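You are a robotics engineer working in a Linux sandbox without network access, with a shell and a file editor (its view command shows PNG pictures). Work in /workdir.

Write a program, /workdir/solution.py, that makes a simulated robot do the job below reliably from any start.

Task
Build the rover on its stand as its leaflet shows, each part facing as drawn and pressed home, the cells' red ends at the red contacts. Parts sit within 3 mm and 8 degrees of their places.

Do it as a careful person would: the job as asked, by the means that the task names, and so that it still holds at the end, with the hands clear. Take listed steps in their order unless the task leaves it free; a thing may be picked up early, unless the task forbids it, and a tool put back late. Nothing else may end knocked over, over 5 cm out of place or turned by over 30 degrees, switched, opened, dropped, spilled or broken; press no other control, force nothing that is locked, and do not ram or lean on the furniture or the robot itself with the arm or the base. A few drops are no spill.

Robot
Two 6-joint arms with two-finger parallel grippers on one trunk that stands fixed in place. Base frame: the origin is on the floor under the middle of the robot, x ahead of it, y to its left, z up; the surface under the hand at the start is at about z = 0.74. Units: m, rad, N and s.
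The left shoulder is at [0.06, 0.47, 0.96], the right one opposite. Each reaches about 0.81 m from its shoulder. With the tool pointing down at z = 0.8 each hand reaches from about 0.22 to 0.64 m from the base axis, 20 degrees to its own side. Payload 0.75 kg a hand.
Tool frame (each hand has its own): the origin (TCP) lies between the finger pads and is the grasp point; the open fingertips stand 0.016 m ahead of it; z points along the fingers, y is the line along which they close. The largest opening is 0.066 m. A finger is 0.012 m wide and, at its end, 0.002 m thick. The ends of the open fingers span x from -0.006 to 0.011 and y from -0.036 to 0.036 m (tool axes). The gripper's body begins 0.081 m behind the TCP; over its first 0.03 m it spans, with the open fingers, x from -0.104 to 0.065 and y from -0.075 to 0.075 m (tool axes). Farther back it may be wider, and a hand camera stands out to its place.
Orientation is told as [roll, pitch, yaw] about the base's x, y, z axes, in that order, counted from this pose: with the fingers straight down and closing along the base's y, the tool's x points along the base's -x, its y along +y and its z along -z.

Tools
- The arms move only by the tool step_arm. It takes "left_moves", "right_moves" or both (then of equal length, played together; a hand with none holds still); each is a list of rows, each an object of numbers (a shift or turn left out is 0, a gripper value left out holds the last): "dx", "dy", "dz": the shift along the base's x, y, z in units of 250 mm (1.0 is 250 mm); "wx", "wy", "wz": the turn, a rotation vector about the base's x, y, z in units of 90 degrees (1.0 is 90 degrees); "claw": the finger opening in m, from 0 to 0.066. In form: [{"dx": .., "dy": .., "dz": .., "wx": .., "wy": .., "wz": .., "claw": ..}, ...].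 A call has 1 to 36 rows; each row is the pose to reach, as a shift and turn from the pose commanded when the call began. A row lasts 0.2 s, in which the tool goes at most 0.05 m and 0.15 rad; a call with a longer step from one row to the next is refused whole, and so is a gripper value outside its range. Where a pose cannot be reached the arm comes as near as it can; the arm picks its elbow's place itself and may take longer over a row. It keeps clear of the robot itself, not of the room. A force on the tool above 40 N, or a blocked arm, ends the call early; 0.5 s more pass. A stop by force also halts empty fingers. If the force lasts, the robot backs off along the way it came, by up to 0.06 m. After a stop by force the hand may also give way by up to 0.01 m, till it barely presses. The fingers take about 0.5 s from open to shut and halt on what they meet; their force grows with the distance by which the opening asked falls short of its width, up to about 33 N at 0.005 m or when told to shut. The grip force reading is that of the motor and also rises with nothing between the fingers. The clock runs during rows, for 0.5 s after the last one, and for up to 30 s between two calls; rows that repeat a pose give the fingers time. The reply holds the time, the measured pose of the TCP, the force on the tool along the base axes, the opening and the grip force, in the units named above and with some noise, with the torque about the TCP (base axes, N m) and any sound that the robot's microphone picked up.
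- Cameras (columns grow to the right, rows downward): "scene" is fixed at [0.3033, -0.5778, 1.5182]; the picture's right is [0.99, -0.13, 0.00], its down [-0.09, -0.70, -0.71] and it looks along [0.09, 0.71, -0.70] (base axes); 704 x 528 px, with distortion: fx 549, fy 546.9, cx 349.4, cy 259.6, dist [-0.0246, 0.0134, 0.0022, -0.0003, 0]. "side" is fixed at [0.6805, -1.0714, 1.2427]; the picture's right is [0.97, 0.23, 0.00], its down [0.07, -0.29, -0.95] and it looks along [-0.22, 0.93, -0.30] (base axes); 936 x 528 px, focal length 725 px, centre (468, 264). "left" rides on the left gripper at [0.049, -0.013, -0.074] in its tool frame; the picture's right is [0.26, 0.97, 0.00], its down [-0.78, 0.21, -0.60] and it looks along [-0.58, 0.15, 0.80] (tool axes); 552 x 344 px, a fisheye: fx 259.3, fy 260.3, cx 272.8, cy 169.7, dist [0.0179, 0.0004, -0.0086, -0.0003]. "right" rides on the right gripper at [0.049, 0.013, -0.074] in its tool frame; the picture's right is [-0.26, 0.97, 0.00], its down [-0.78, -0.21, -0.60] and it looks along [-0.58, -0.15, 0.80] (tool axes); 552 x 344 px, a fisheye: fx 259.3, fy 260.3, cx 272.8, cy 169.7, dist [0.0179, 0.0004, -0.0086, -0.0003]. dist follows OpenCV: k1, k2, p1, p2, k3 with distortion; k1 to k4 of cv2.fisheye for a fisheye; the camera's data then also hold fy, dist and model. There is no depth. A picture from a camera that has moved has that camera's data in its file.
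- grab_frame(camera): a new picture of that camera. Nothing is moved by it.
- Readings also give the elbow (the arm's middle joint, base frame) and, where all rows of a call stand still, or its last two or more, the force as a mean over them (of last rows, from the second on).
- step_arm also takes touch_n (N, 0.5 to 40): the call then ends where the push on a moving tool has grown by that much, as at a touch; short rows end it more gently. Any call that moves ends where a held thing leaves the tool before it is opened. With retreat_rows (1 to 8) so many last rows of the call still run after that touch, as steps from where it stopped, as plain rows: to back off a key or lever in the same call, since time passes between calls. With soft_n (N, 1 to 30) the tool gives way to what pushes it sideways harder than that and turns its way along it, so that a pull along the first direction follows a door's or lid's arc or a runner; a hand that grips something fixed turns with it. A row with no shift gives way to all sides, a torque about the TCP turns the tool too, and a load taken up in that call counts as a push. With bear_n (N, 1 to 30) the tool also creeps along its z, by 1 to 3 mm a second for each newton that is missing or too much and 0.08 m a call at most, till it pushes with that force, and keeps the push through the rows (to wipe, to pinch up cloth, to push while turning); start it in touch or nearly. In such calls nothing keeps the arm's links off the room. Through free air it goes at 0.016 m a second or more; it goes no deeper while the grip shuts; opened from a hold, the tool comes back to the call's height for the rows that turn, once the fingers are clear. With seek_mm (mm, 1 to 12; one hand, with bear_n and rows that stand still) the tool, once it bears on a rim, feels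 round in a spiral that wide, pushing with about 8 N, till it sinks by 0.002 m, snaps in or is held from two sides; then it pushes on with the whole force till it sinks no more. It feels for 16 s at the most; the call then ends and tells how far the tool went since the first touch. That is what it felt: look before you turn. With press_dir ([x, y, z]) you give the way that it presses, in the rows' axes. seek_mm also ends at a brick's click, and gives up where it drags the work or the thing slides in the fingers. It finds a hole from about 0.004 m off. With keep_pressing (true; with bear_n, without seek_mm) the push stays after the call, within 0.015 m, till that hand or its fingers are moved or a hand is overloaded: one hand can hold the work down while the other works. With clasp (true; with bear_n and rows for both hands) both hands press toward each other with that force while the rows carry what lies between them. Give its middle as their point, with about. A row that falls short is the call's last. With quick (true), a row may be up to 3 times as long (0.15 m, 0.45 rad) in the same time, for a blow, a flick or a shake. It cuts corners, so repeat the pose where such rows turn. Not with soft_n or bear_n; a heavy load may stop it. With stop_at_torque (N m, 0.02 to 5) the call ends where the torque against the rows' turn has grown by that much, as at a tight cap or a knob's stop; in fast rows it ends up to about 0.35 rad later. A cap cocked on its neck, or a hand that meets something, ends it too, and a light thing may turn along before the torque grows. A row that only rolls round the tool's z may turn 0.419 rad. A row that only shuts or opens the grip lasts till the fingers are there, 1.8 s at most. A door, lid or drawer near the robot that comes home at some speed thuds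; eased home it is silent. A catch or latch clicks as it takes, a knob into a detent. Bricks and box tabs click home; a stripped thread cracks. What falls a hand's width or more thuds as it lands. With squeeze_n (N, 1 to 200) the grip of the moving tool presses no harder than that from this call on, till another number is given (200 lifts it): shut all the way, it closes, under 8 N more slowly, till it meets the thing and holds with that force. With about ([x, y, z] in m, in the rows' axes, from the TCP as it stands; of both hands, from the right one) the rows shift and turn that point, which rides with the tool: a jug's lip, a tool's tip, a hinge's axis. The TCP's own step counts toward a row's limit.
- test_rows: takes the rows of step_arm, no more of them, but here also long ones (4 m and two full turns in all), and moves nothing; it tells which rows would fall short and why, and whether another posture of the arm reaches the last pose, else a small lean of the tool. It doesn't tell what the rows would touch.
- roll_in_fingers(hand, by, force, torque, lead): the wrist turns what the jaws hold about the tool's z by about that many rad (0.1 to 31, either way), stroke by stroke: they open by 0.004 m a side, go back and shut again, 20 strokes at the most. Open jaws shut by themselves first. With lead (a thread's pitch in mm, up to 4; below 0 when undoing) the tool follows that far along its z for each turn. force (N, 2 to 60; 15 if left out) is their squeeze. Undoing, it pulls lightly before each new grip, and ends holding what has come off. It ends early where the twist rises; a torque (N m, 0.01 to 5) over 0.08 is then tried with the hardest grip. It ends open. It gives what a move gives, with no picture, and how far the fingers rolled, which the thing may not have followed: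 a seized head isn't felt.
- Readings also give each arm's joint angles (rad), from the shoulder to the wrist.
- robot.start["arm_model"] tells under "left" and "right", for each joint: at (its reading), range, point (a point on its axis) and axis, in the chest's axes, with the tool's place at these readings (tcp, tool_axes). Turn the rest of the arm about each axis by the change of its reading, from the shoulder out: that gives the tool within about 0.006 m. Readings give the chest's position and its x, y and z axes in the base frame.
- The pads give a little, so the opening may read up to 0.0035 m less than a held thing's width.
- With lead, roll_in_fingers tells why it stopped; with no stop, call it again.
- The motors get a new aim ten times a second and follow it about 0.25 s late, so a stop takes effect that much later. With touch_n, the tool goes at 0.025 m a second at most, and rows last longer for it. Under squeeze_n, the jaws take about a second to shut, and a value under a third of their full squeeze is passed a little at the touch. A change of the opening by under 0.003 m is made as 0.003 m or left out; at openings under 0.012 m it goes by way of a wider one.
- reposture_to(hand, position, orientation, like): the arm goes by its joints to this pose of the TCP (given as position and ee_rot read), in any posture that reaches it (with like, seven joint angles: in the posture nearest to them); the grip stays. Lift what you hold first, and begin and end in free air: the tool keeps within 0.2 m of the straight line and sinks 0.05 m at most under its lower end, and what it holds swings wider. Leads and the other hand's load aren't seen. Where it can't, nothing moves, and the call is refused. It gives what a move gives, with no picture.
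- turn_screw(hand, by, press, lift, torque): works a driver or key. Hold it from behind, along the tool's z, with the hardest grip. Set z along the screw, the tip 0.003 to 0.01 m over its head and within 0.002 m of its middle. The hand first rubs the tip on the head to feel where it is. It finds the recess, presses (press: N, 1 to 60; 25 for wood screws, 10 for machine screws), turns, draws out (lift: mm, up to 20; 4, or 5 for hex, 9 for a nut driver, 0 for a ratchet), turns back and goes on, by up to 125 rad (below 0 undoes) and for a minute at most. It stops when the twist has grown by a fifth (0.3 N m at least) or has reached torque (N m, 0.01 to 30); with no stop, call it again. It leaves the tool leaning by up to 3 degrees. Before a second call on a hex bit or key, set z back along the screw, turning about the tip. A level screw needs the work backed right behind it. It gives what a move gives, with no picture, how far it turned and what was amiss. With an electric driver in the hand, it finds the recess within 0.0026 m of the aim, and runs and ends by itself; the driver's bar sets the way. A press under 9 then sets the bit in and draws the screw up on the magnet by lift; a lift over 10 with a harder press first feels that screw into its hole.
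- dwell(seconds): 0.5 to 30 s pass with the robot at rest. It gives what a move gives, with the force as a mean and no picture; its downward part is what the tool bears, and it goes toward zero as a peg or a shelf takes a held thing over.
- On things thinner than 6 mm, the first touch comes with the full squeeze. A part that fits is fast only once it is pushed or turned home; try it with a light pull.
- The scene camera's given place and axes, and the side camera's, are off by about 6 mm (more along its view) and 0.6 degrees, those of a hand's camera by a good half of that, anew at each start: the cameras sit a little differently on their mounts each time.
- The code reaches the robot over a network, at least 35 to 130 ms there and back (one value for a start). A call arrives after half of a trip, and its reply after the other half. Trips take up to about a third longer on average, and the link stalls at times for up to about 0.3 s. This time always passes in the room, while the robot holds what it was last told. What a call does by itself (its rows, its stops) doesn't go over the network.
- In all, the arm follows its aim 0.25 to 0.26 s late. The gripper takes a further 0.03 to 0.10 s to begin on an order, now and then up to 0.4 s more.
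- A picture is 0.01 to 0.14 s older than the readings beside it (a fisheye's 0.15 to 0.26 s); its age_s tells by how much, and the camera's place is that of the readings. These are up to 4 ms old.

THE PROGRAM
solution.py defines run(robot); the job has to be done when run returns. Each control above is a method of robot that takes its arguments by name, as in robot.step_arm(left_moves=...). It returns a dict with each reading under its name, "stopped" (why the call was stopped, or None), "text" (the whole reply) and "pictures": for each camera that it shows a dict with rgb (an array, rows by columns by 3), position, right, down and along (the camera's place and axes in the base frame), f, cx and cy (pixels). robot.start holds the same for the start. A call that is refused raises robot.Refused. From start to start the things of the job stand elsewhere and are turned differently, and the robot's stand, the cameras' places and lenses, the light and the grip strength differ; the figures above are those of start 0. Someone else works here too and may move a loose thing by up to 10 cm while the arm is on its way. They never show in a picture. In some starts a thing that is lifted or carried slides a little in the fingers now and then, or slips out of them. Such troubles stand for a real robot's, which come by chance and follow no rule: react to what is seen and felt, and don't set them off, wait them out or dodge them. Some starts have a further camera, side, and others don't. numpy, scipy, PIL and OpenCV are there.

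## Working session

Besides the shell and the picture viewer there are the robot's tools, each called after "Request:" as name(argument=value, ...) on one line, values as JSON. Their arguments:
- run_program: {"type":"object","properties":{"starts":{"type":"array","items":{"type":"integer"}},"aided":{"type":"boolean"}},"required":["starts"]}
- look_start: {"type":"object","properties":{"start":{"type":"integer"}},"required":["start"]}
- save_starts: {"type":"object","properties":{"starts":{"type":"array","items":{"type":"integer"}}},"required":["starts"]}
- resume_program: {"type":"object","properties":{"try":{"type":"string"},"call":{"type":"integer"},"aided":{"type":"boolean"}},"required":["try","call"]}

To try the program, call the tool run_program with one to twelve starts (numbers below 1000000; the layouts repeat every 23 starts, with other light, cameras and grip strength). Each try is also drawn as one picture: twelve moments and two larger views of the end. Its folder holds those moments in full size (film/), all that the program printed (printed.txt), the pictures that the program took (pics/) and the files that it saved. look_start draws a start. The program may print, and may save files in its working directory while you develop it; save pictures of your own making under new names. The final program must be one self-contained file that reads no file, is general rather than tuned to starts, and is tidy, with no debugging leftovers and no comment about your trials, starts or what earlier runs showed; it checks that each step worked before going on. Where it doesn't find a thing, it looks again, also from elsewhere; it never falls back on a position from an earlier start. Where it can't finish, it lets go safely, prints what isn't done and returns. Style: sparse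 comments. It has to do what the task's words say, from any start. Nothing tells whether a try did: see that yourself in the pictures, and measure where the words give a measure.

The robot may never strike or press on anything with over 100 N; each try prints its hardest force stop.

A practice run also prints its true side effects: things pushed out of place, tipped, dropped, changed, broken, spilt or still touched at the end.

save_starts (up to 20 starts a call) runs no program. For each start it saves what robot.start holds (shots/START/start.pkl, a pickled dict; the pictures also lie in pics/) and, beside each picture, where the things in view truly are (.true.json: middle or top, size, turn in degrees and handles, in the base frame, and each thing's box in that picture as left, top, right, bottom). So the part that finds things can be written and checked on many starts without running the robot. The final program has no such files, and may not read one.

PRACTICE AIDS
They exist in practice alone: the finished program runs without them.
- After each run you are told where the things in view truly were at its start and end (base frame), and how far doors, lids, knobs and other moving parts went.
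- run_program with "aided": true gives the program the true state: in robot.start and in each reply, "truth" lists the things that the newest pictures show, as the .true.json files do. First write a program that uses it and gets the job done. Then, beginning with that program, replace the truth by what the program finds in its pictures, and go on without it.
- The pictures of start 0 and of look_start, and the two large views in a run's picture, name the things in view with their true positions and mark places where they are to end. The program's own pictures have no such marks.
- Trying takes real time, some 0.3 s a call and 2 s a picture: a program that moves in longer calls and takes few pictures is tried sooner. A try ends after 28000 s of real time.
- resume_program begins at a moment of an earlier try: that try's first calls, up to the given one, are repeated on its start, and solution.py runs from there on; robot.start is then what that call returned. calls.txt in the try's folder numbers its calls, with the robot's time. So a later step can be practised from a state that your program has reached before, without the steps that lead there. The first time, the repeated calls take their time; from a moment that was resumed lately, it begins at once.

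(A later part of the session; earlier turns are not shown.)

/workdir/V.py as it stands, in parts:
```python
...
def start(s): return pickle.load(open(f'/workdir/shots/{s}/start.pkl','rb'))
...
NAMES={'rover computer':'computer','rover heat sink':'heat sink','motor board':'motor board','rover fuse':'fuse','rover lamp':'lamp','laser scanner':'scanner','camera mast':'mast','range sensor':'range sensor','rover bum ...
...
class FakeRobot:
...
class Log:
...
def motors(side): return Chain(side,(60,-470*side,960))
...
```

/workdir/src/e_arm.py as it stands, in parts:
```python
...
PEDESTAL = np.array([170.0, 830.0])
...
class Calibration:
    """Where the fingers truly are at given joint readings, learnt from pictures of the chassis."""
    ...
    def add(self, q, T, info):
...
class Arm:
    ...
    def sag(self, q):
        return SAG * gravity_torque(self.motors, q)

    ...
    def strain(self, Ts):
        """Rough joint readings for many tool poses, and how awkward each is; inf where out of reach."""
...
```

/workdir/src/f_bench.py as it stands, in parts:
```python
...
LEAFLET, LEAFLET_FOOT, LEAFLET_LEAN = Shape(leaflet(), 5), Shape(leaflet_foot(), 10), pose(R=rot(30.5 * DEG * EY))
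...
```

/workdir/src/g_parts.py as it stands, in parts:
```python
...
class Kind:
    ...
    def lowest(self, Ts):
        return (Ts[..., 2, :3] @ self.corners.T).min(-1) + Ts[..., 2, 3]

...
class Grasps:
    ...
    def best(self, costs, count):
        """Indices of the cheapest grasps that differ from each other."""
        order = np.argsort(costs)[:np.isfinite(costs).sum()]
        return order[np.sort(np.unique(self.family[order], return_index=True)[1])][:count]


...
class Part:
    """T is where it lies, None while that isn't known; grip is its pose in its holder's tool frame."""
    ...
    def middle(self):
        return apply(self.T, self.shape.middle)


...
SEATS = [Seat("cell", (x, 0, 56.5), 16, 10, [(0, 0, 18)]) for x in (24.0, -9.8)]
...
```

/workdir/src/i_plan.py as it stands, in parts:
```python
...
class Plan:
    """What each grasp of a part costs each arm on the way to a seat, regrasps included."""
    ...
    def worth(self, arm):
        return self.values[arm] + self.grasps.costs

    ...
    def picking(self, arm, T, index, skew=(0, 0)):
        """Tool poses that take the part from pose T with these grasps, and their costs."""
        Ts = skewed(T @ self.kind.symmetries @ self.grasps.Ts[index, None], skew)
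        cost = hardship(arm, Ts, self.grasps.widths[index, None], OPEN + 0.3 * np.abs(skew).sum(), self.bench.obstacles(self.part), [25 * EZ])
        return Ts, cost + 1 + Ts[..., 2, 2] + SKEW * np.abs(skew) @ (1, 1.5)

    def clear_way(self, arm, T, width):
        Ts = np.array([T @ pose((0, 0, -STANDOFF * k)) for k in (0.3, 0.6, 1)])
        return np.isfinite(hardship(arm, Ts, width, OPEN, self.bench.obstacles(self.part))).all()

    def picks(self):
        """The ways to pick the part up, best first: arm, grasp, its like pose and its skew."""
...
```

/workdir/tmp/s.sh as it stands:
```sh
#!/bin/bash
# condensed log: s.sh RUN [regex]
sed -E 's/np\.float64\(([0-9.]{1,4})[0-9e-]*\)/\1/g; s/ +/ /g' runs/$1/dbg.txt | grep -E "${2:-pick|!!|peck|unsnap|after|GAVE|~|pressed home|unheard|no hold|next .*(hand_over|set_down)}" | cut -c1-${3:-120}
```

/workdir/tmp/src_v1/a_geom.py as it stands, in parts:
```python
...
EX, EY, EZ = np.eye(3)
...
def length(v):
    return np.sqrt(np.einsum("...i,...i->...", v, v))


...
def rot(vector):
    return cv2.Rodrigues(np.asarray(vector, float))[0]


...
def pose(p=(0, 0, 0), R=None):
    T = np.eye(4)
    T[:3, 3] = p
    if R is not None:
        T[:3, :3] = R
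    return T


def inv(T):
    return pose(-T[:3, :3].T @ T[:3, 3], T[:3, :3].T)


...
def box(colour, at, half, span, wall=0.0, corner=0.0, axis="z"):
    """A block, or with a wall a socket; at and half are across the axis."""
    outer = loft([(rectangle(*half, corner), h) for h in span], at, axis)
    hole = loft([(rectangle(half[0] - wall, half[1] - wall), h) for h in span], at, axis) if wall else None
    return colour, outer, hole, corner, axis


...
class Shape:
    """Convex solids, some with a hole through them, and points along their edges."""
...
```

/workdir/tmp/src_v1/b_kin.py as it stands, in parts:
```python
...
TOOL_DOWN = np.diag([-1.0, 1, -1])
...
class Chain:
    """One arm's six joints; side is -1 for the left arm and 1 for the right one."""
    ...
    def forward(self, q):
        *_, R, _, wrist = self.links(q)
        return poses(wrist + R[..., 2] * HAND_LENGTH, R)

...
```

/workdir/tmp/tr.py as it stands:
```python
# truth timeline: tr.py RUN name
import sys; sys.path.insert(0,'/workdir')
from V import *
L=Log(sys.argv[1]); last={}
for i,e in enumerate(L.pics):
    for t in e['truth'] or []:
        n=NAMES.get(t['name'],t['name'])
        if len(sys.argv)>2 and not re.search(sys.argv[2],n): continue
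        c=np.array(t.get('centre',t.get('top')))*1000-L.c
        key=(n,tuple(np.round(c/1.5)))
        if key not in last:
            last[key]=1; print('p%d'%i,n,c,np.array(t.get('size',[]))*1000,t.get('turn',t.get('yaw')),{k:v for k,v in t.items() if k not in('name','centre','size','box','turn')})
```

View /workdir/tmp/a.png

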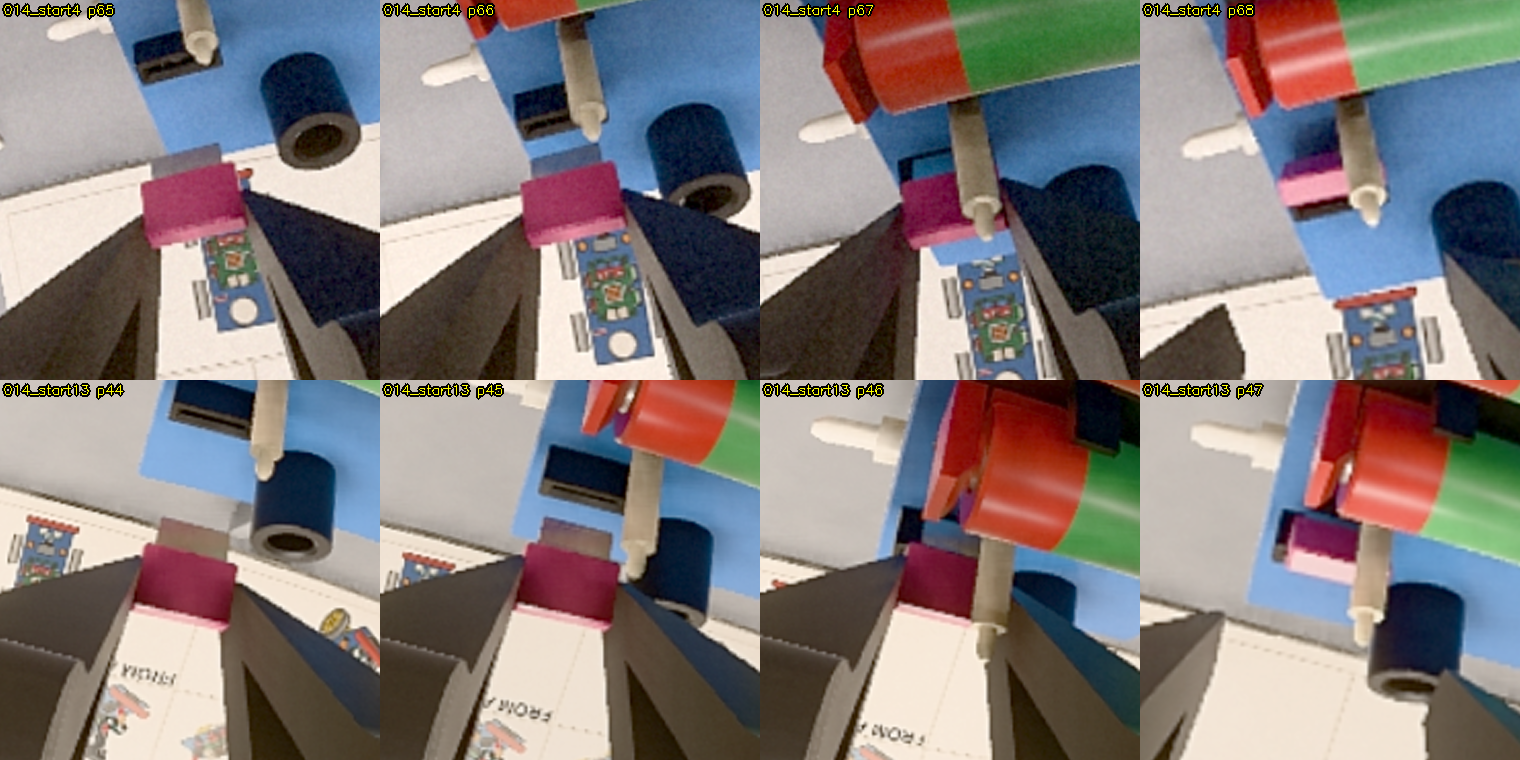

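```bash
cd /workdir && cat >> V.py <<'E'
def bench_from(run, i, cls=None):
    """The bench as it was believed to be at picture i of a run."""
    L=Log(run); e=L.pics[i]
    b=(cls or Builder)(FakeRobot(L.n%23),[Part(x.name) for x in SEATS]); b.margin=20; b.easel=list(zip((LEAFLET,LEAFLET_FOOT),e['easel'])); b.rover=e['rover']; b.scene_camera=e['scene']
    for k,(a,d) in enumerate(zip(b.arms,L.D['arms'])):
        a.chain=Chain(2*k-1,d['shoulder'],d['heading']); c=a.calibration=Calibration(a.chain); S=d['sightings']; c.add(*S[0]); c.sightings=list(S[:-1]); c.add(*S[-1]); c.add(*c.sightings.pop()); a.mount=d['mount']
        T=a.motors.forward(e['q'][k]); b.link.reply[a.name+'_position']=T[:3,3]/1000; b.link.reply[a.name+'_ee_rot']=Rotation.from_matrix(T[:3,:3]@TOOL_DOWN).as_euler('xyz'); b.link.reply[a.name+'_finger_gap']=e['gap'][k]/1000
        a.aim=a.q-a.sag(a.q)
    a=b.arms[0]; R=rot(-a.chain.heading*EZ); origin=pose(a.motors.shoulder-R@a.chain.shoulder,R)
    b.walls.append((Shape([box("blind", (PEDESTAL[0] - 300, 0), (300, 620), (600, PEDESTAL[1]))], 100), inv(origin)))
    for p,s,(n,T,h,grip,seated) in zip(b.parts,SEATS,e['parts']):
        p.T,p.grip,p.seat=T,grip,s if seated else None
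        if h: p.holder=b.arms[h=='right']; p.holder.load=p; p.width=p.holder.gap+1; p.likeness=1
    return L,b
E
OMP_NUM_THREADS=1 python - <<'E'
exec(open('/workdir/V.py').read())
for run,i,name in (('014_start4',36,'cell'),('014_start6',20,'cell'),('014_start4',112,'computer'),('014_start13',140,'mast'),('014_start20',234,'range sensor'),('014_start13',54,'fuse')):
    L,b=bench_from(run,i)
    part=[p for p in b.parts if p.name==name and not p.seat][0]; seat=[s for s in SEATS if s.name==name][-1]
    print('==',run,name,part.middle,'lowest %.1f'%part.kind.lowest(part.T),[np.array(t['centre'])*1000-L.c for t in L.pics[i]['truth'] if NAMES.get(t['name'])==name], 'centre',L.c)
    P=Plan(b,part,seat); g=part.kind.grasps
    print('seatable',{a.name:int(np.isfinite(v).sum()) for a,v in P.values.items()},'of',len(g.Ts))
    for a in b.arms:
        Ts=(part.T@part.kind.symmetries@g.Ts[:,None]); reach=np.isfinite(a.strain(Ts.reshape(-1,4,4))[1]).reshape(Ts.shape[:2])&(Ts[...,2,2]<0)
        c=P.picking(a,part.T,np.arange(len(g.Ts)))[1]
        print(a.name,'reachable',reach.sum(),'free',np.isfinite(c).sum())
    print('picks',len(list(itertools.islice(P.picks(),3))))
E
```

```text
== 014_start4 cell [-116.45  159.13   12.02] lowest 2.8 [array([-115.,  161.,   13.]), array([25.,  1., 65.])] centre [412. -71. 740.]
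seatable {'left': 68, 'right': 192} of 960
left reachable 3868 free 0
right reachable 2190 free 0
picks 0
== 014_start6 cell [-75.05 158.17   9.97] lowest 0.0 [array([-115.,  161.,   13.]), array([-75., 161.,  13.])] centre [ 412. -171.  740.]
seatable {'left': 0, 'right': 244} of 960
left reachable 2626 free 0
right reachable 4086 free 0
picks 0
== 014_start4 computer [-106.97  257.8    16.  ] lowest 0.0 [array([-107.,  260.,   16.])] centre [412. -71. 740.]
seatable {'left': 212, 'right': 505} of 1855
left reachable 775 free 615
right reachable 0 free 0
picks 0
== 014_start13 mast [195.88  15.47  14.81] lowest 0.0 [array([199.,  10.,   9.])] centre [462.  29. 740.]
seatable {'left': 837, 'right': 675} of 4026
left reachable 0 free 0
right reachable 0 free 0
picks 0
== 014_start20 range sensor [  29.12 -287.64    8.96] lowest 0.0 [array([  30., -288.,    9.])] centre [ 462. -121.  740.]
seatable {'left': 99, 'right': 265} of 991
left reachable 0 free 0
right reachable 281 free 154
picks 0
== 014_start13 fuse [ 54.3  -26.85  62.05] lowest 52.7 [array([ 56., -27.,  63.])] centre [462.  29. 740.]
seatable {'left': 60, 'right': 132} of 1688
left reachable 460 free 26
right reachable 468 free 38
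picks 0
```

```bash
cd /workdir && tmp/s.sh 014_start20 "." | awk '$1>505 && $1<700' | cut -c1-150 | grep -v "  feel\| press "; tmp/s.sh 014_start20 "." | awk '$1>1540 && $1<2350' | cut -c1-150 | grep -v "feel\| press \|identify\|examine" | head -70
```

```text
 513 c308 p65 examine lamp [1. 1. 0.7] [0.73] (1.67, 0.01)
 513 c308 p65 pick lamp right total 0.8 value 0.1 sweeps 0 (0, 0) 14.0 [-0.1 0.2 -1. ] [ 0. -0. 17.]
 528 c319 p66 closed lamp [-0. -0.] gap 12.5 of 14.0 32.4
 530 c321 p67 grip lamp 0.70 gap 12.5 [-0.2 -0.2 0.3 -0.4 1.1 -0.1]
 530 c321 p67 next lamp right [('insert', 0.1)]
 546 c326 p68 grip lamp 0.73 gap 12.5 [-0. 0.1 -0.1 -0.6 -1. -0.1]
 548 c328 p69 grip lamp 0.72 gap 12.5 [-0. -0.1 0.1 0.4 0.1 0.1]
 548 c328 p69 peck lamp 0 [0. 0. 0.]
 555 c334 p69 feel [-0.2 0. -0.2] push 1.7 [ 0.3 -0.6 3.2]
 557 c337 p69 ~ None heard: snap
 561 c340 p69 eased [ 0. 0.7 -1.3] push 0.0 [-1. -1. 1.5]
 564 c343 p70 slid -0.4
 564 c343 p70 after lamp True 0.64 [ 0.3 0.3 -1. -0.5 -1.1 -0.1]
 576 c348 p72 examine computer [2.1 0.6 0.6] [0.57] (0.83, 0.03)
 576 c348 p72 pick computer left total 4.9 value 3.6 sweeps 0 (0, 0) 16.8 [ 0. -0.9 -0.5] [35.5 0. 13.6]
 591 c359 p73 closed computer [0.7 1.3] gap 16.0 of 16.8 32.7
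 592 c361 p74 grip computer 0.99 gap 16.0 [ 0.2 0.1 0.2 -0.7 -0. -0.5]
 592 c361 p74 next computer left [('insert', 3.5)]
 598 c363 p75 grip computer 1.04 gap 16.0 [-0.1 -0. 0.2 -0.2 -0.3 -0.1]
 598 c364 p75 ~ None left hand out of reach, approached as far as the arm can: row 2 (row 2: joint 2 at its end (1 is at
 602 c365 p75 !! the arm was stopped on its way
 602 c366 p76 grip computer 1.01 gap 16.0 [-0. -0. 0. 0. 0. 0.]
 602 c366 p76 next computer left [('insert', 3.5)]
 604 c368 p77 grip computer 1.13 gap 16.0 [-0. 0. 0.1 0. 0. 0. ]
 604 c369 p77 ~ None left hand out of reach, approached as far as the arm can: row 3 (row 3: joint 2 at its end (1 is at
 607 c370 p77 !! the arm was stopped on its way
 607 c371 p78 grip computer 1.03 gap 16.0 [-0. 0. 0. 0. 0. 0.]
 607 c371 p78 next computer left [('insert', 3.5)]
 610 c373 p79 grip computer 1.04 gap 16.0 [-0. 0. 0. 0. 0. 0.]
 612 c375 p80 grip computer 1.08 gap 16.0 [ 0. -0. -0. 0.1 -0.1 0. ]
 612 c375 p80 peck computer 0 [0. 0. 0.]
 612 c376 p80 ~ None left hand out of reach, approached as far as the arm can: row 1 (row 1: joint 2 at its end (1 is at
 616 c377 p80 !! the arm was stopped
 616 c378 p81 grip computer 1.06 gap 16.0 [-0. -0. -0. -0.1 0. 0. ]
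 616 c378 p81 next computer left [('insert', 3.5)]
 618 c380 p82 grip computer 1.08 gap 16.0 [-0. 0. 0. -0. 0.1 0. ]
 618 c381 p82 ~ None left hand out of reach, approached as far as the arm can: row 3 (row 3: joint 2 at its end (1 is at
 622 c382 p82 !! the arm was stopped on its way
 622 c383 p83 grip computer 0.93 gap 16.0 [-0. -0. 0.1 -0. -0. -0. ]
 622 c383 p83 next computer left [('insert', 3.5)]
 624 c385 p84 grip computer 1.06 gap 16.0 [ 0. -0. -0. 0.1 0. 0. ]
 624 c386 p84 ~ None left hand out of reach, approached as far as the arm can: row 2 (row 2: joint 2 at its end (1 is at
 627 c387 p84 !! the arm was stopped on its way
 627 c388 p85 grip computer 0.97 gap 16.0 [-0. 0. 0.1 -0. -0. -0. ]
 627 c388 p85 next computer left [('insert', 3.5)]
 630 c390 p86 grip computer 1.08 gap 16.0 [ 0. 0. 0.1 0. -0.1 -0. ]
 630 c391 p86 ~ None left hand out of reach, approached as far as the arm can: row 2 (row 2: joint 2 at its end (1 is at
 633 c392 p86 !! the arm was stopped on its way
 633 c393 p87 grip computer 1.01 gap 15.7 [-0. 0. 0. -0. 0.2 0.1]
 633 c393 p87 next computer left [('insert', 3.5)]
 635 c395 p88 grip computer 1.02 gap 15.7 [ 0. 0. 0. 0. -0. 0.]
 637 c397 p89 grip computer 1.03 gap 15.7 [-0. 0. 0.1 0.1 -0.1 -0. ]
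 637 c397 p89 peck computer 0 [0. 0. 0.]
 637 c398 p89 ~ None left hand out of reach, approached as far as the arm can: row 1 (row 1: joint 2 at its end (1 is at
 640 c399 p89 !! the arm was stopped
 640 c400 p90 grip computer 0.99 gap 15.7 [-0. -0. -0.1 -0. 0.1 0.1]
 640 c400 p90 next computer left [('insert', 3.5)]
 643 c402 p91 grip computer 1.11 gap 15.7 [ 0. -0. 0. 0. -0.1 -0. ]
 643 c403 p91 ~ None left hand out of reach, approached as far as the arm can: row 2 (row 2: joint 2 at its end (1 is at
 646 c404 p91 !! the arm was stopped on its way
 648 c405 p91 GAVE UP computer
 658 c410 p93 examine heat sink [2. 1.3 1.3] [1.29] (1.36, 3.07)
 658 c410 p93 pick heat sink right total 0.1 value 0.0 sweeps 0 (0, 0) 20.0 [-0. 0. -1.] [0. 0. 8.]
 672 c419 p94 closed heat sink [-0.6 0.3] gap 18.9 of 20.0 33.2
 674 c421 p95 grip heat sink 1.94 gap 18.9 [-0.2 -0.2 -0.2 0.9 -0.3 0.2]
 674 c421 p95 next heat sink right [('insert', 0.1)]
 682 c424 p96 grip heat sink 1.65 gap 18.9 [ 0.4 0.2 -0.6 -0. 0.3 0.2]
 684 c426 p97 grip heat sink 1.45 gap 18.9 [ 0. 0.1 -0. -0.6 -0. -0.3]
 684 c426 p97 peck heat sink 0 [0. 0. 0.]
 689 c431 p97 feel [0.2 0.9 2.8] push 5.2 [-3.3 -1.9 8.6]
 692 c432 p97 feel [0.9 0.9 2.9] push 6.6 [-3.8 -3.3 10. ]
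 695 c433 p97 feel [1. 0.9 2.9] push 4.8 [-3.8 -3.7 8.2]
 695 c433 p97 feel [1. 0.9 2.9] push 4.8 [-3.8 -3.7 8.2]
1553 c1035 p161 !! the motor board isn't where it was seen
1574 c1045 p166 pick motor board left total 8.7 value 7.6 sweeps 1 (0, 0) 2.4 [-1. 0.3 0. ] [ 8.2 -0.3 8.7]
1590 c1057 p167 closed motor board [-2.4 0. ] gap 0.3 of 2.4 32.1
1594 c1059 p167 !! the motor board isn't between the fingers
1600 c1063 p169 pick motor board left total 8.7 value 7.6 sweeps 1 (0, 0) 2.4 [-1. 0.3 0. ] [ 8.2 -0.3 8.7]
1617 c1075 p170 closed motor board [-2.1 -0.4] gap 0.3 of 2.4 31.6
1620 c1077 p170 !! the motor board isn't between the fingers
1626 c1081 p172 pick motor board left total 8.7 value 7.6 sweeps 1 (0, 0) 2.4 [-1. 0.3 0. ] [ 8.2 -0.3 8.7]
1640 c1091 p173 closed motor board [-0.9 -0.2] gap 0.3 of 2.4 33.2
1644 c1093 p173 !! the motor board isn't between the fingers
1649 c1097 p175 pick motor board left total 8.7 value 7.6 sweeps 1 (0, 0) 2.4 [-1. 0.3 0. ] [ 8.2 -0.3 8.7]
1663 c1107 p176 closed motor board [-1.2 0.3] gap 0.3 of 2.4 33.0
1667 c1109 p176 !! the motor board isn't between the fingers
1672 c1113 p178 pick motor board left total 8.7 value 7.6 sweeps 1 (0, 0) 2.4 [-1. 0.3 0. ] [ 8.2 -0.3 8.7]
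1688 c1124 p179 closed motor board [ 0.2 -0.5] gap 0.3 of 2.4 31.5
1692 c1126 p179 !! the motor board isn't between the fingers
1697 c1130 p181 pick motor board left total 8.7 value 7.6 sweeps 1 (0, 0) 2.4 [-1. 0.3 0. ] [ 8.2 -0.3 8.7]
1711 c1140 p182 closed motor board [-1.1 0.6] gap 0.3 of 2.4 32.5
1714 c1142 p182 !! the motor board isn't between the fingers
1720 c1146 p184 pick motor board left total 8.7 value 7.6 sweeps 1 (0, 0) 2.4 [-1. 0.3 0. ] [ 8.2 -0.3 8.7]
1739 c1160 p185 closed motor board [-1.5 2.6] gap 0.3 of 2.4 32.2
1742 c1162 p185 !! the motor board isn't between the fingers
1748 c1166 p187 pick motor board left total 8.7 value 7.6 sweeps 1 (0, 0) 2.4 [-1. 0.3 0. ] [ 8.2 -0.3 8.7]
1767 c1180 p188 closed motor board [-1.3 -0.3] gap 0.3 of 2.4 31.6
1770 c1182 p188 !! the motor board isn't between the fingers
1770 c1182 p188 GAVE UP motor board
1789 c1189 p191 !! the scanner isn't where it was seen
1808 c1199 p196 pick scanner right total 0.2 value 0.1 sweeps 0 (0, 0) 42.0 [-0.2 0.1 -1. ] [-0. -0. 19.]
1827 c1210 p197 closed scanner [ 0.3 -0.1] gap 40.3 of 42.0 32.8
1828 c1212 p198 grip scanner 1.10 gap 40.3 [ 0.1 -0. -0.1 -0.6 -0.3 0.3]
1828 c1212 p198 next scanner right [('insert', 0.1)]
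1833 c1214 p199 grip scanner 0.97 gap 40.3 [ 0. -0.1 0.1 -0.2 0.2 -1.3]
1841 c1217 p200 touch left [-26.9 -10. 78.8] [ 0.7 -0.2 -0.7] cost 3.5
1847 c1222 p200 steady 10.7 [ 1.5 -4.3 13.8]
1849 c1224 p201 grip scanner 0.95 gap 40.3 [-0. -0. -0. -0.2 -0. -0.9]
1849 c1224 p201 peck scanner 0 [0. 0. 0.]
1865 c1236 p202 grip scanner 0.93 gap 40.3 [-0. 0. 0. -0.2 -2.5 0.4]
1865 c1236 p202 peck scanner 1 [0.2 0.2 0. ]
1882 c1250 p202 ~ None heard: snap
1887 c1254 p202 eased [-0.5 -0.2 -6.8] push -2.6 [-2.6 -2. -3.8]
1894 c1260 p203 after scanner True 1.15 [ 0.8 0.6 -0.3 -0.5 0.2 2. ]
1908 c1265 p205 slid 0.5
1908 c1265 p205 pick bumper right total 2.8 value 0.3 sweeps 0 (0, -12) 12.0 [ 0. 0. -1.] [ 0. 0. 14.]
1932 c1278 p206 closed bumper [ 0.2 -0.1] gap 10.9 of 12.0 32.9
1933 c1280 p207 grip bumper 1.33 gap 10.9 [ 0.1 -0.3 -4.1 4.4 1.7 0.4]
1933 c1280 p207 next bumper right [('insert', 0.3)]
1938 c1282 p208 grip bumper 1.21 gap 10.9 [-0.1 -0.1 0.8 -0.7 -0.5 -0.3]
1944 c1284 p209 touch left [ 74. 0. 101.5] [ 0.2 -0.8 -0.6] cost 4.1
1950 c1290 p209 ~ None left hand out of reach, approached as far as the arm can: row 1 (row 1: joint 2 at its end (1 is 
1951 c1290 p209 no hold
1953 c1291 p209 !! the arm was stopped
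1953 c1292 p210 grip bumper 1.29 gap 10.9 [ 0.1 0. -0.3 -0.1 0.3 0. ]
1953 c1292 p210 next bumper right [('insert', 0.3)]
1960 c1295 p211 grip bumper 1.28 gap 10.9 [ 0. 0.1 -0.8 0.2 1.1 0.3]
1966 c1297 p212 touch left [ 74. 0. 101.5] [ 0.2 -0.8 -0.6] cost 4.1
1971 c1302 p212 ~ None left hand out of reach, approached as far as the arm can: row 1 (row 1: joint 2 at its end (1 is 
1972 c1302 p212 no hold
1973 c1303 p212 !! the arm was stopped
1973 c1304 p213 grip bumper 1.16 gap 10.9 [ 0. -0.2 0.9 -0.5 -1.6 -0.4]
1973 c1304 p213 next bumper right [('insert', 0.3)]
1980 c1307 p214 grip bumper 1.35 gap 10.9 [ 0.2 0.2 -1.2 0.5 1.7 0.4]
1986 c1309 p215 touch left [ 74. 0. 101.5] [ 0.2 -0.8 -0.6] cost 4.1
1990 c1313 p215 ~ None left hand out of reach, approached as far as the arm can: row 1 (row 1: joint 2 at its end (1 is 
1990 c1313 p215 no hold
1992 c1314 p215 !! the arm was stopped
1992 c1315 p216 grip bumper 1.21 gap 10.9 [-0.3 -0.1 1.4 -1.7 -1.9 -0.5]
1992 c1315 p216 next bumper right [('insert', 0.3)]
1999 c1318 p217 grip bumper 1.36 gap 10.9 [ 0. -0. -0.1 0.2 0.2 0. ]
2005 c1320 p218 touch left [ 74. 0. 101.5] [ 0.2 -0.8 -0.6] cost 3.9
2009 c1324 p218 ~ None left hand out of reach, approached as far as the arm can: row 1 (row 1: joint 2 at its end (1 is 
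```

View /workdir/runs/014_start20/film.png

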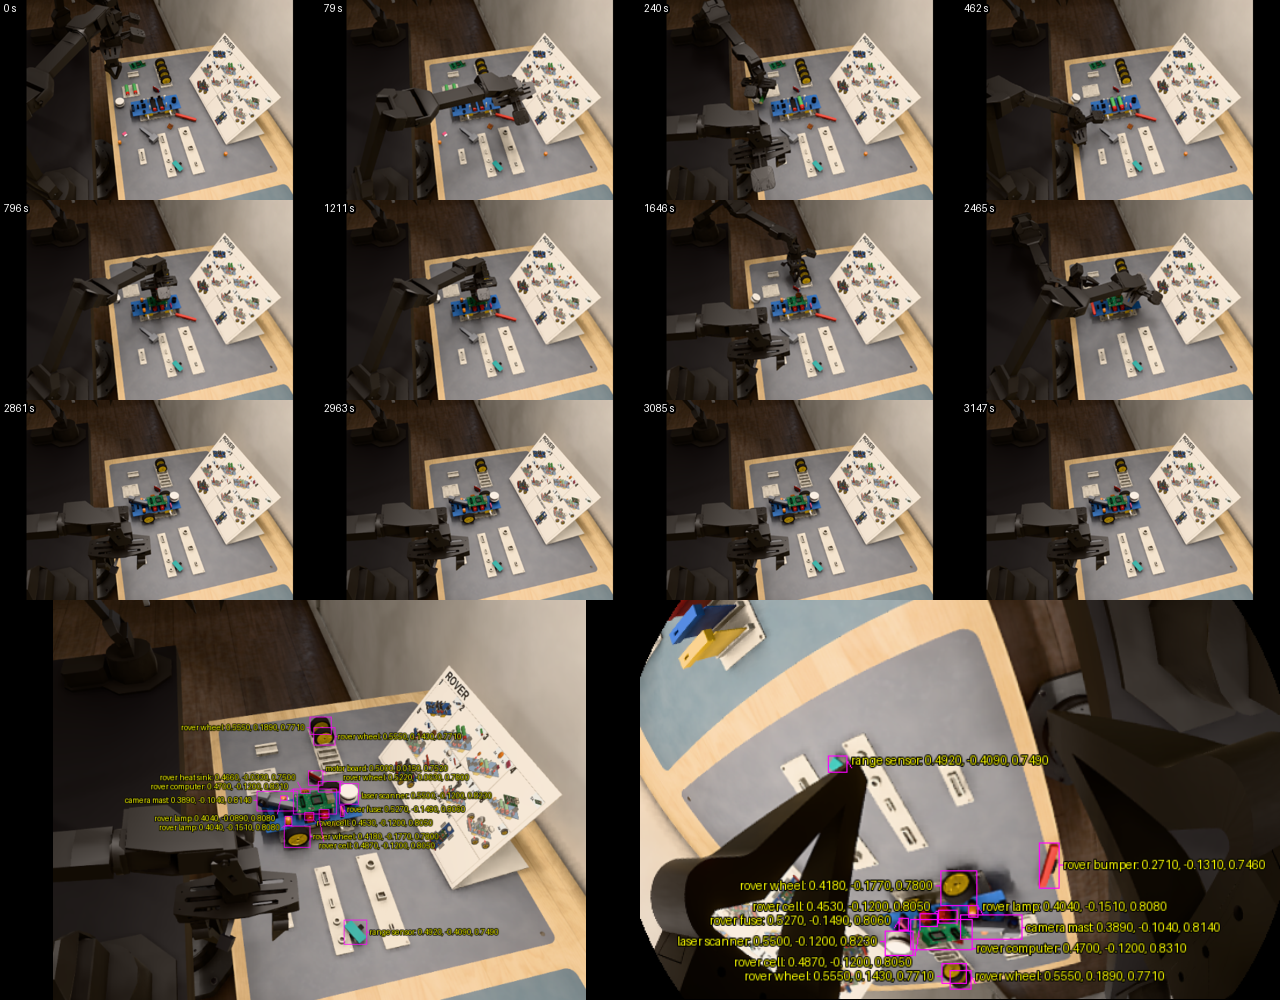

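```bash
cd /workdir && grep -m2 "out of reach" runs/014_start20/dbg.txt | cut -c1-420; cat src/b_kin.py | head -40; OMP_NUM_THREADS=1 python - <<'E'
exec(open('/workdir/V.py').read())
L=Log('014_start20'); k=[i for i,c in enumerate(L.calls) if c[1] is not None]
for n,i in enumerate(k):
    if 361<=i<=365 or 1286<=i<=1290: print(i,np.array(L.calls[i][1]['left_joint angles']).round(3).tolist(),L.D['aims'][n][0].round(3).tolist(),L.calls[i][1]['stopped'])
print([j['range'] for j in [dict(range=r) for r in start(20)['arm_model']['left']['range']]])
print(L.calls[363][1]['text'])
E
tmp/s.sh 014_start13 "." | awk '$1>1027 && $1<1100' | cut -c1-150; OMP_NUM_THREADS=1 python tmp/tr.py 014_start13 'mast' | cut -c1-120
```

```text
 598 c364 p75   ~ None left hand out of reach, approached as far as the arm can: row 2 (row 2: joint 2 at its end (1 is at the shoulder); short by 0.01 m and 0.0 rad)
 604 c369 p77   ~ None left hand out of reach, approached as far as the arm can: row 3 (row 3: joint 2 at its end (1 is at the shoulder); short by 0.008 m and 0.0 rad)
# ---------------------------------------------------------------- kinematics

UPPER_ARM, FOREARM, HAND_LENGTH = np.array([59.6, 0, 300.0]), 300.0, 199.7
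JOINT_RANGE = np.array([(-3.05, 3.05), (-1.81, 1.22), (0.04, 3.1), (-3.05, 3.05), (-1.83, 2.2), (-3.05, 3.05)])
TOOL_DOWN = np.diag([-1.0, 1, -1])


def about(axis, angle):
    """Rotation matrices about a coordinate axis, for any array of angles."""
    i, j = (axis + 1) % 3, (axis + 2) % 3
    R = np.zeros(np.shape(angle) + (3, 3))
    R[..., axis, axis] = 1
    R[..., i, i] = R[..., j, j] = np.cos(angle)
    R[..., j, i] = np.sin(angle)
    R[..., i, j] = -R[..., j, i]
    return R


def poses(p, R):
    T = np.zeros(np.broadcast_shapes(np.shape(p)[:-1], np.shape(R)[:-2]) + (4, 4))
    T[..., :3, :3], T[..., :3, 3], T[..., 3, 3] = R, p, 1
    return T


class Chain:
    """One arm's six joints; side is -1 for the left arm and 1 for the right one."""

    def __init__(self, side, shoulder, heading=0.0):
        self.side, self.shoulder, self.heading = side, np.array(shoulder, float), heading

    def links(self, q):
        """Frames of the upper arm, forearm, wrist and tool; elbow and wrist points."""
        q = np.moveaxis(np.asarray(q, float), -1, 0)
        upper = about(2, self.side * q[0] + self.heading) @ about(1, q[1])
        fore = upper @ about(1, q[2])
        wrist = fore @ about(2, self.side * q[3]) @ about(1, q[4])
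        elbow = self.shoulder + upper @ UPPER_ARM
        return upper, fore, wrist, wrist @ about(2, self.side * q[5]), elbow, elbow + fore[..., 2] * FOREARM

    def forward(self, q):
361 [0.745, 1.227, 0.0, 0.449, 0.951, 0.873, 1.871] [0.135, 0.647, 1.998, 1.62, 0.938, 0.519] None
363 [0.745, 1.229, 0.0, 0.457, 0.969, 0.853, 1.848] [0.745, 1.228, 0.421, 0.944, 0.882, 1.883] None
364 [0.745, 1.206, 0.0, 0.368, 0.911, 0.909, 1.941] [0.745, 1.231, 0.455, 0.968, 0.855, 1.85] None
1286 [0.771, 1.229, 0.0, 0.445, 0.709, 0.693, 1.422] [0.77, 1.226, 0.42, 0.704, 0.704, 1.432] None
1287 [0.771, 1.229, 0.0, 0.466, 0.719, 0.682, 1.403] [0.77, 1.234, 0.415, 0.701, 0.709, 1.433] None
1288 [0.771, 1.229, 0.0, 0.468, 0.721, 0.684, 1.405] [0.77, 1.242, 0.409, 0.701, 0.712, 1.433] None
1289 [0.771, 1.229, 0.0, 0.466, 0.721, 0.684, 1.405] [0.77, 1.256, 0.381, 0.691, 0.724, 1.45] None
1290 [0.771, 1.23, 0.0, 0.464, 0.721, 0.684, 1.405] [0.771, 1.23, 0.464, 0.719, 0.687, 1.409] None
[[-3.05433, 3.05433], [-1.81514, 1.22173], [0.0, 0.0], [0.03491, 3.10669], [-3.05433, 3.05433], [-1.8326, 2.19911], [-3.05433, 3.05433]]
t: 599.5
left_position: [0.5057, -0.1103, 0.8694]
left_ee_rot: [-0.092, 1.044, 1.489]
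left_ft_force: [1.5, -0.6, 0.1]
left_torque: [0.03, -0.02, -0.11]
left_finger_gap: 0.016
left_grasp_force: 32.4
left_joint angles: [0.745, 1.229, 0.0, 0.457, 0.969, 0.853, 1.848]
left_elbow: [0.282, 0.2651, 1.004]
left hand out of reach, approached as far as the arm can: row 2 (row 2: joint 2 at its end (1 is at the shoulder); short by 0.01 m and 0.0 rad)
right_position: [0.2983, -0.4793, 1.0093]
right_ee_rot: [0.003, 0.0, 1.459]
right_ft_force: [0.4, 0.3, 0.8]
right_torque: [0.01, -0.03, 0.02]
right_finger_gap: 0.0285
right_grasp_force: 0.0
right_joint angles: [-0.038, -0.38, 0.0, 2.126, 0.0, 1.401, -1.497]
right_elbow: [0.004, -0.4681, 1.261]
left joints allow a turn about the tool's z of: [4.887, -1.222]
chest position: [-0.0, -0.0001, 0.9599]
chest axes: [[1.0, 0.0, 0.0], [0.0, 1.0, 0.0], [0.0, 0.0, 1.0]]
1041 c727 p134 examine mast [1. 0.9 0.6] [0.86] (4.13, 0.14)
1049 c730 p135 examine mast [0.9 0.8 0.6] [0.76] (4.36, 0.13)
1049 c730 p135 pick mast left total 19.6 value 7.4 sweeps 1 (30, 24) 34.0 [-1. 0. -0.3] [ 9.4 0. 88.9]
1077 c747 p136 closed mast [ 5. -1.9] gap 0.0 of 34.0 25.5
1081 c749 p136 !! the mast isn't between the fingers
1090 c754 p138 examine mast [0.4 0.4 0.3] [0.35] (11.0, 0.31)
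1098 c757 p139 examine mast [0.5 0.2 0.2] [0.23] (28.1, 1.59)
1098 c757 p139 !! the mast can't be reached
p0 mast [171.  28.   9.] [ 34.  27. 102.] -101.0 {'yaw': -101.0, 'tilt': 82, 'foot_top_z': [0.728, 0.77]}
p137 mast [199.  10.   9.] [ 34.  27. 102.] -68.0 {'yaw': -68.0, 'tilt': 82, 'foot_top_z': [0.728, 0.77]}
```

```bash
cd /workdir && OMP_NUM_THREADS=1 python - <<'E'
exec(open('/workdir/V.py').read())
for run,i,name in (('014_start4',112,'computer'),('014_start20',234,'range sensor'),('014_start13',54,'fuse')):
    L,b=bench_from(run,i)
    part=[p for p in b.parts if p.name==name and not p.seat][0]; seat=[s for s in SEATS if s.name==name][-1]
    print('==',run,name,part.T[:3].round(2).tolist())
    P=Plan(b,part,seat); g=part.kind.grasps
    list(P.picks()); print('sweeps',P.sweeps)
    for a in b.arms:
        Ts,c=P.picking(a,part.T,np.arange(len(g.Ts))); tot=c.min(1)+P.worth(a)
        print(a.name,'free',np.isfinite(c.min(1)).sum(),'with value',np.isfinite(tot).sum(),'clear',sum(P.clear_way(a,Ts[k,c[k].argmin()],g.widths[k]) for k in np.flatnonzero(np.isfinite(tot))), 'min pick %.1f'%c.min())
        for k in g.best(tot,6): print('   %.1f'%tot[k],g.widths[k],Ts[k,c[k].argmin()][:3,2],P.clear_way(a,Ts[k,c[k].argmin()],g.widths[k]))
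    print([(p.name,p.middle.round().tolist()) for p in b.parts if p.T is not None and length(p.middle-part.middle)<120])
E
```

```text
== 014_start4 computer [[0.38, -0.91, -0.19, -105.41], [0.92, 0.39, 0.0, 257.79], [0.07, -0.17, 0.98, 7.85]]
sweeps 0
left free 615 with value 25 clear 1 min pick 0.0
   6.7 30.4 [ 0.4   0.65 -0.64] False
   7.3 30.4 [ 0.4   0.65 -0.64] False
right free 0 with value 0 clear 0 min pick inf
[('computer', [-107.0, 258.0, 16.0])]
== 014_start20 range sensor [[0.18, -0.46, -0.87, 44.15], [-0.0, 0.88, -0.47, -280.16], [0.98, 0.09, 0.16, 12.54]]
sweeps 0
left free 0 with value 0 clear 0 min pick inf
right free 154 with value 7 clear 0 min pick 0.0
   2.1 45.0 [ 0.66  0.41 -0.63] False
   2.4 45.0 [ 0.66  0.41 -0.63] False
[('range sensor', [29.0, -288.0, 9.0])]
== 014_start13 fuse [[-0.88, 0.01, -0.47, 58.98], [-0.0, -1.0, -0.02, -26.61], [-0.47, -0.02, 0.88, 53.22]]
sweeps 3
left free 26 with value 0 clear 0 min pick 0.5
right free 26 with value 0 clear 0 min pick 0.4
[('cell', [23.0, 0.0, 66.0]), ('cell', [-11.0, 0.0, 66.0]), ('fuse', [54.0, -27.0, 62.0]), ('bumper', [56.0, -121.0, 6.0])]
```

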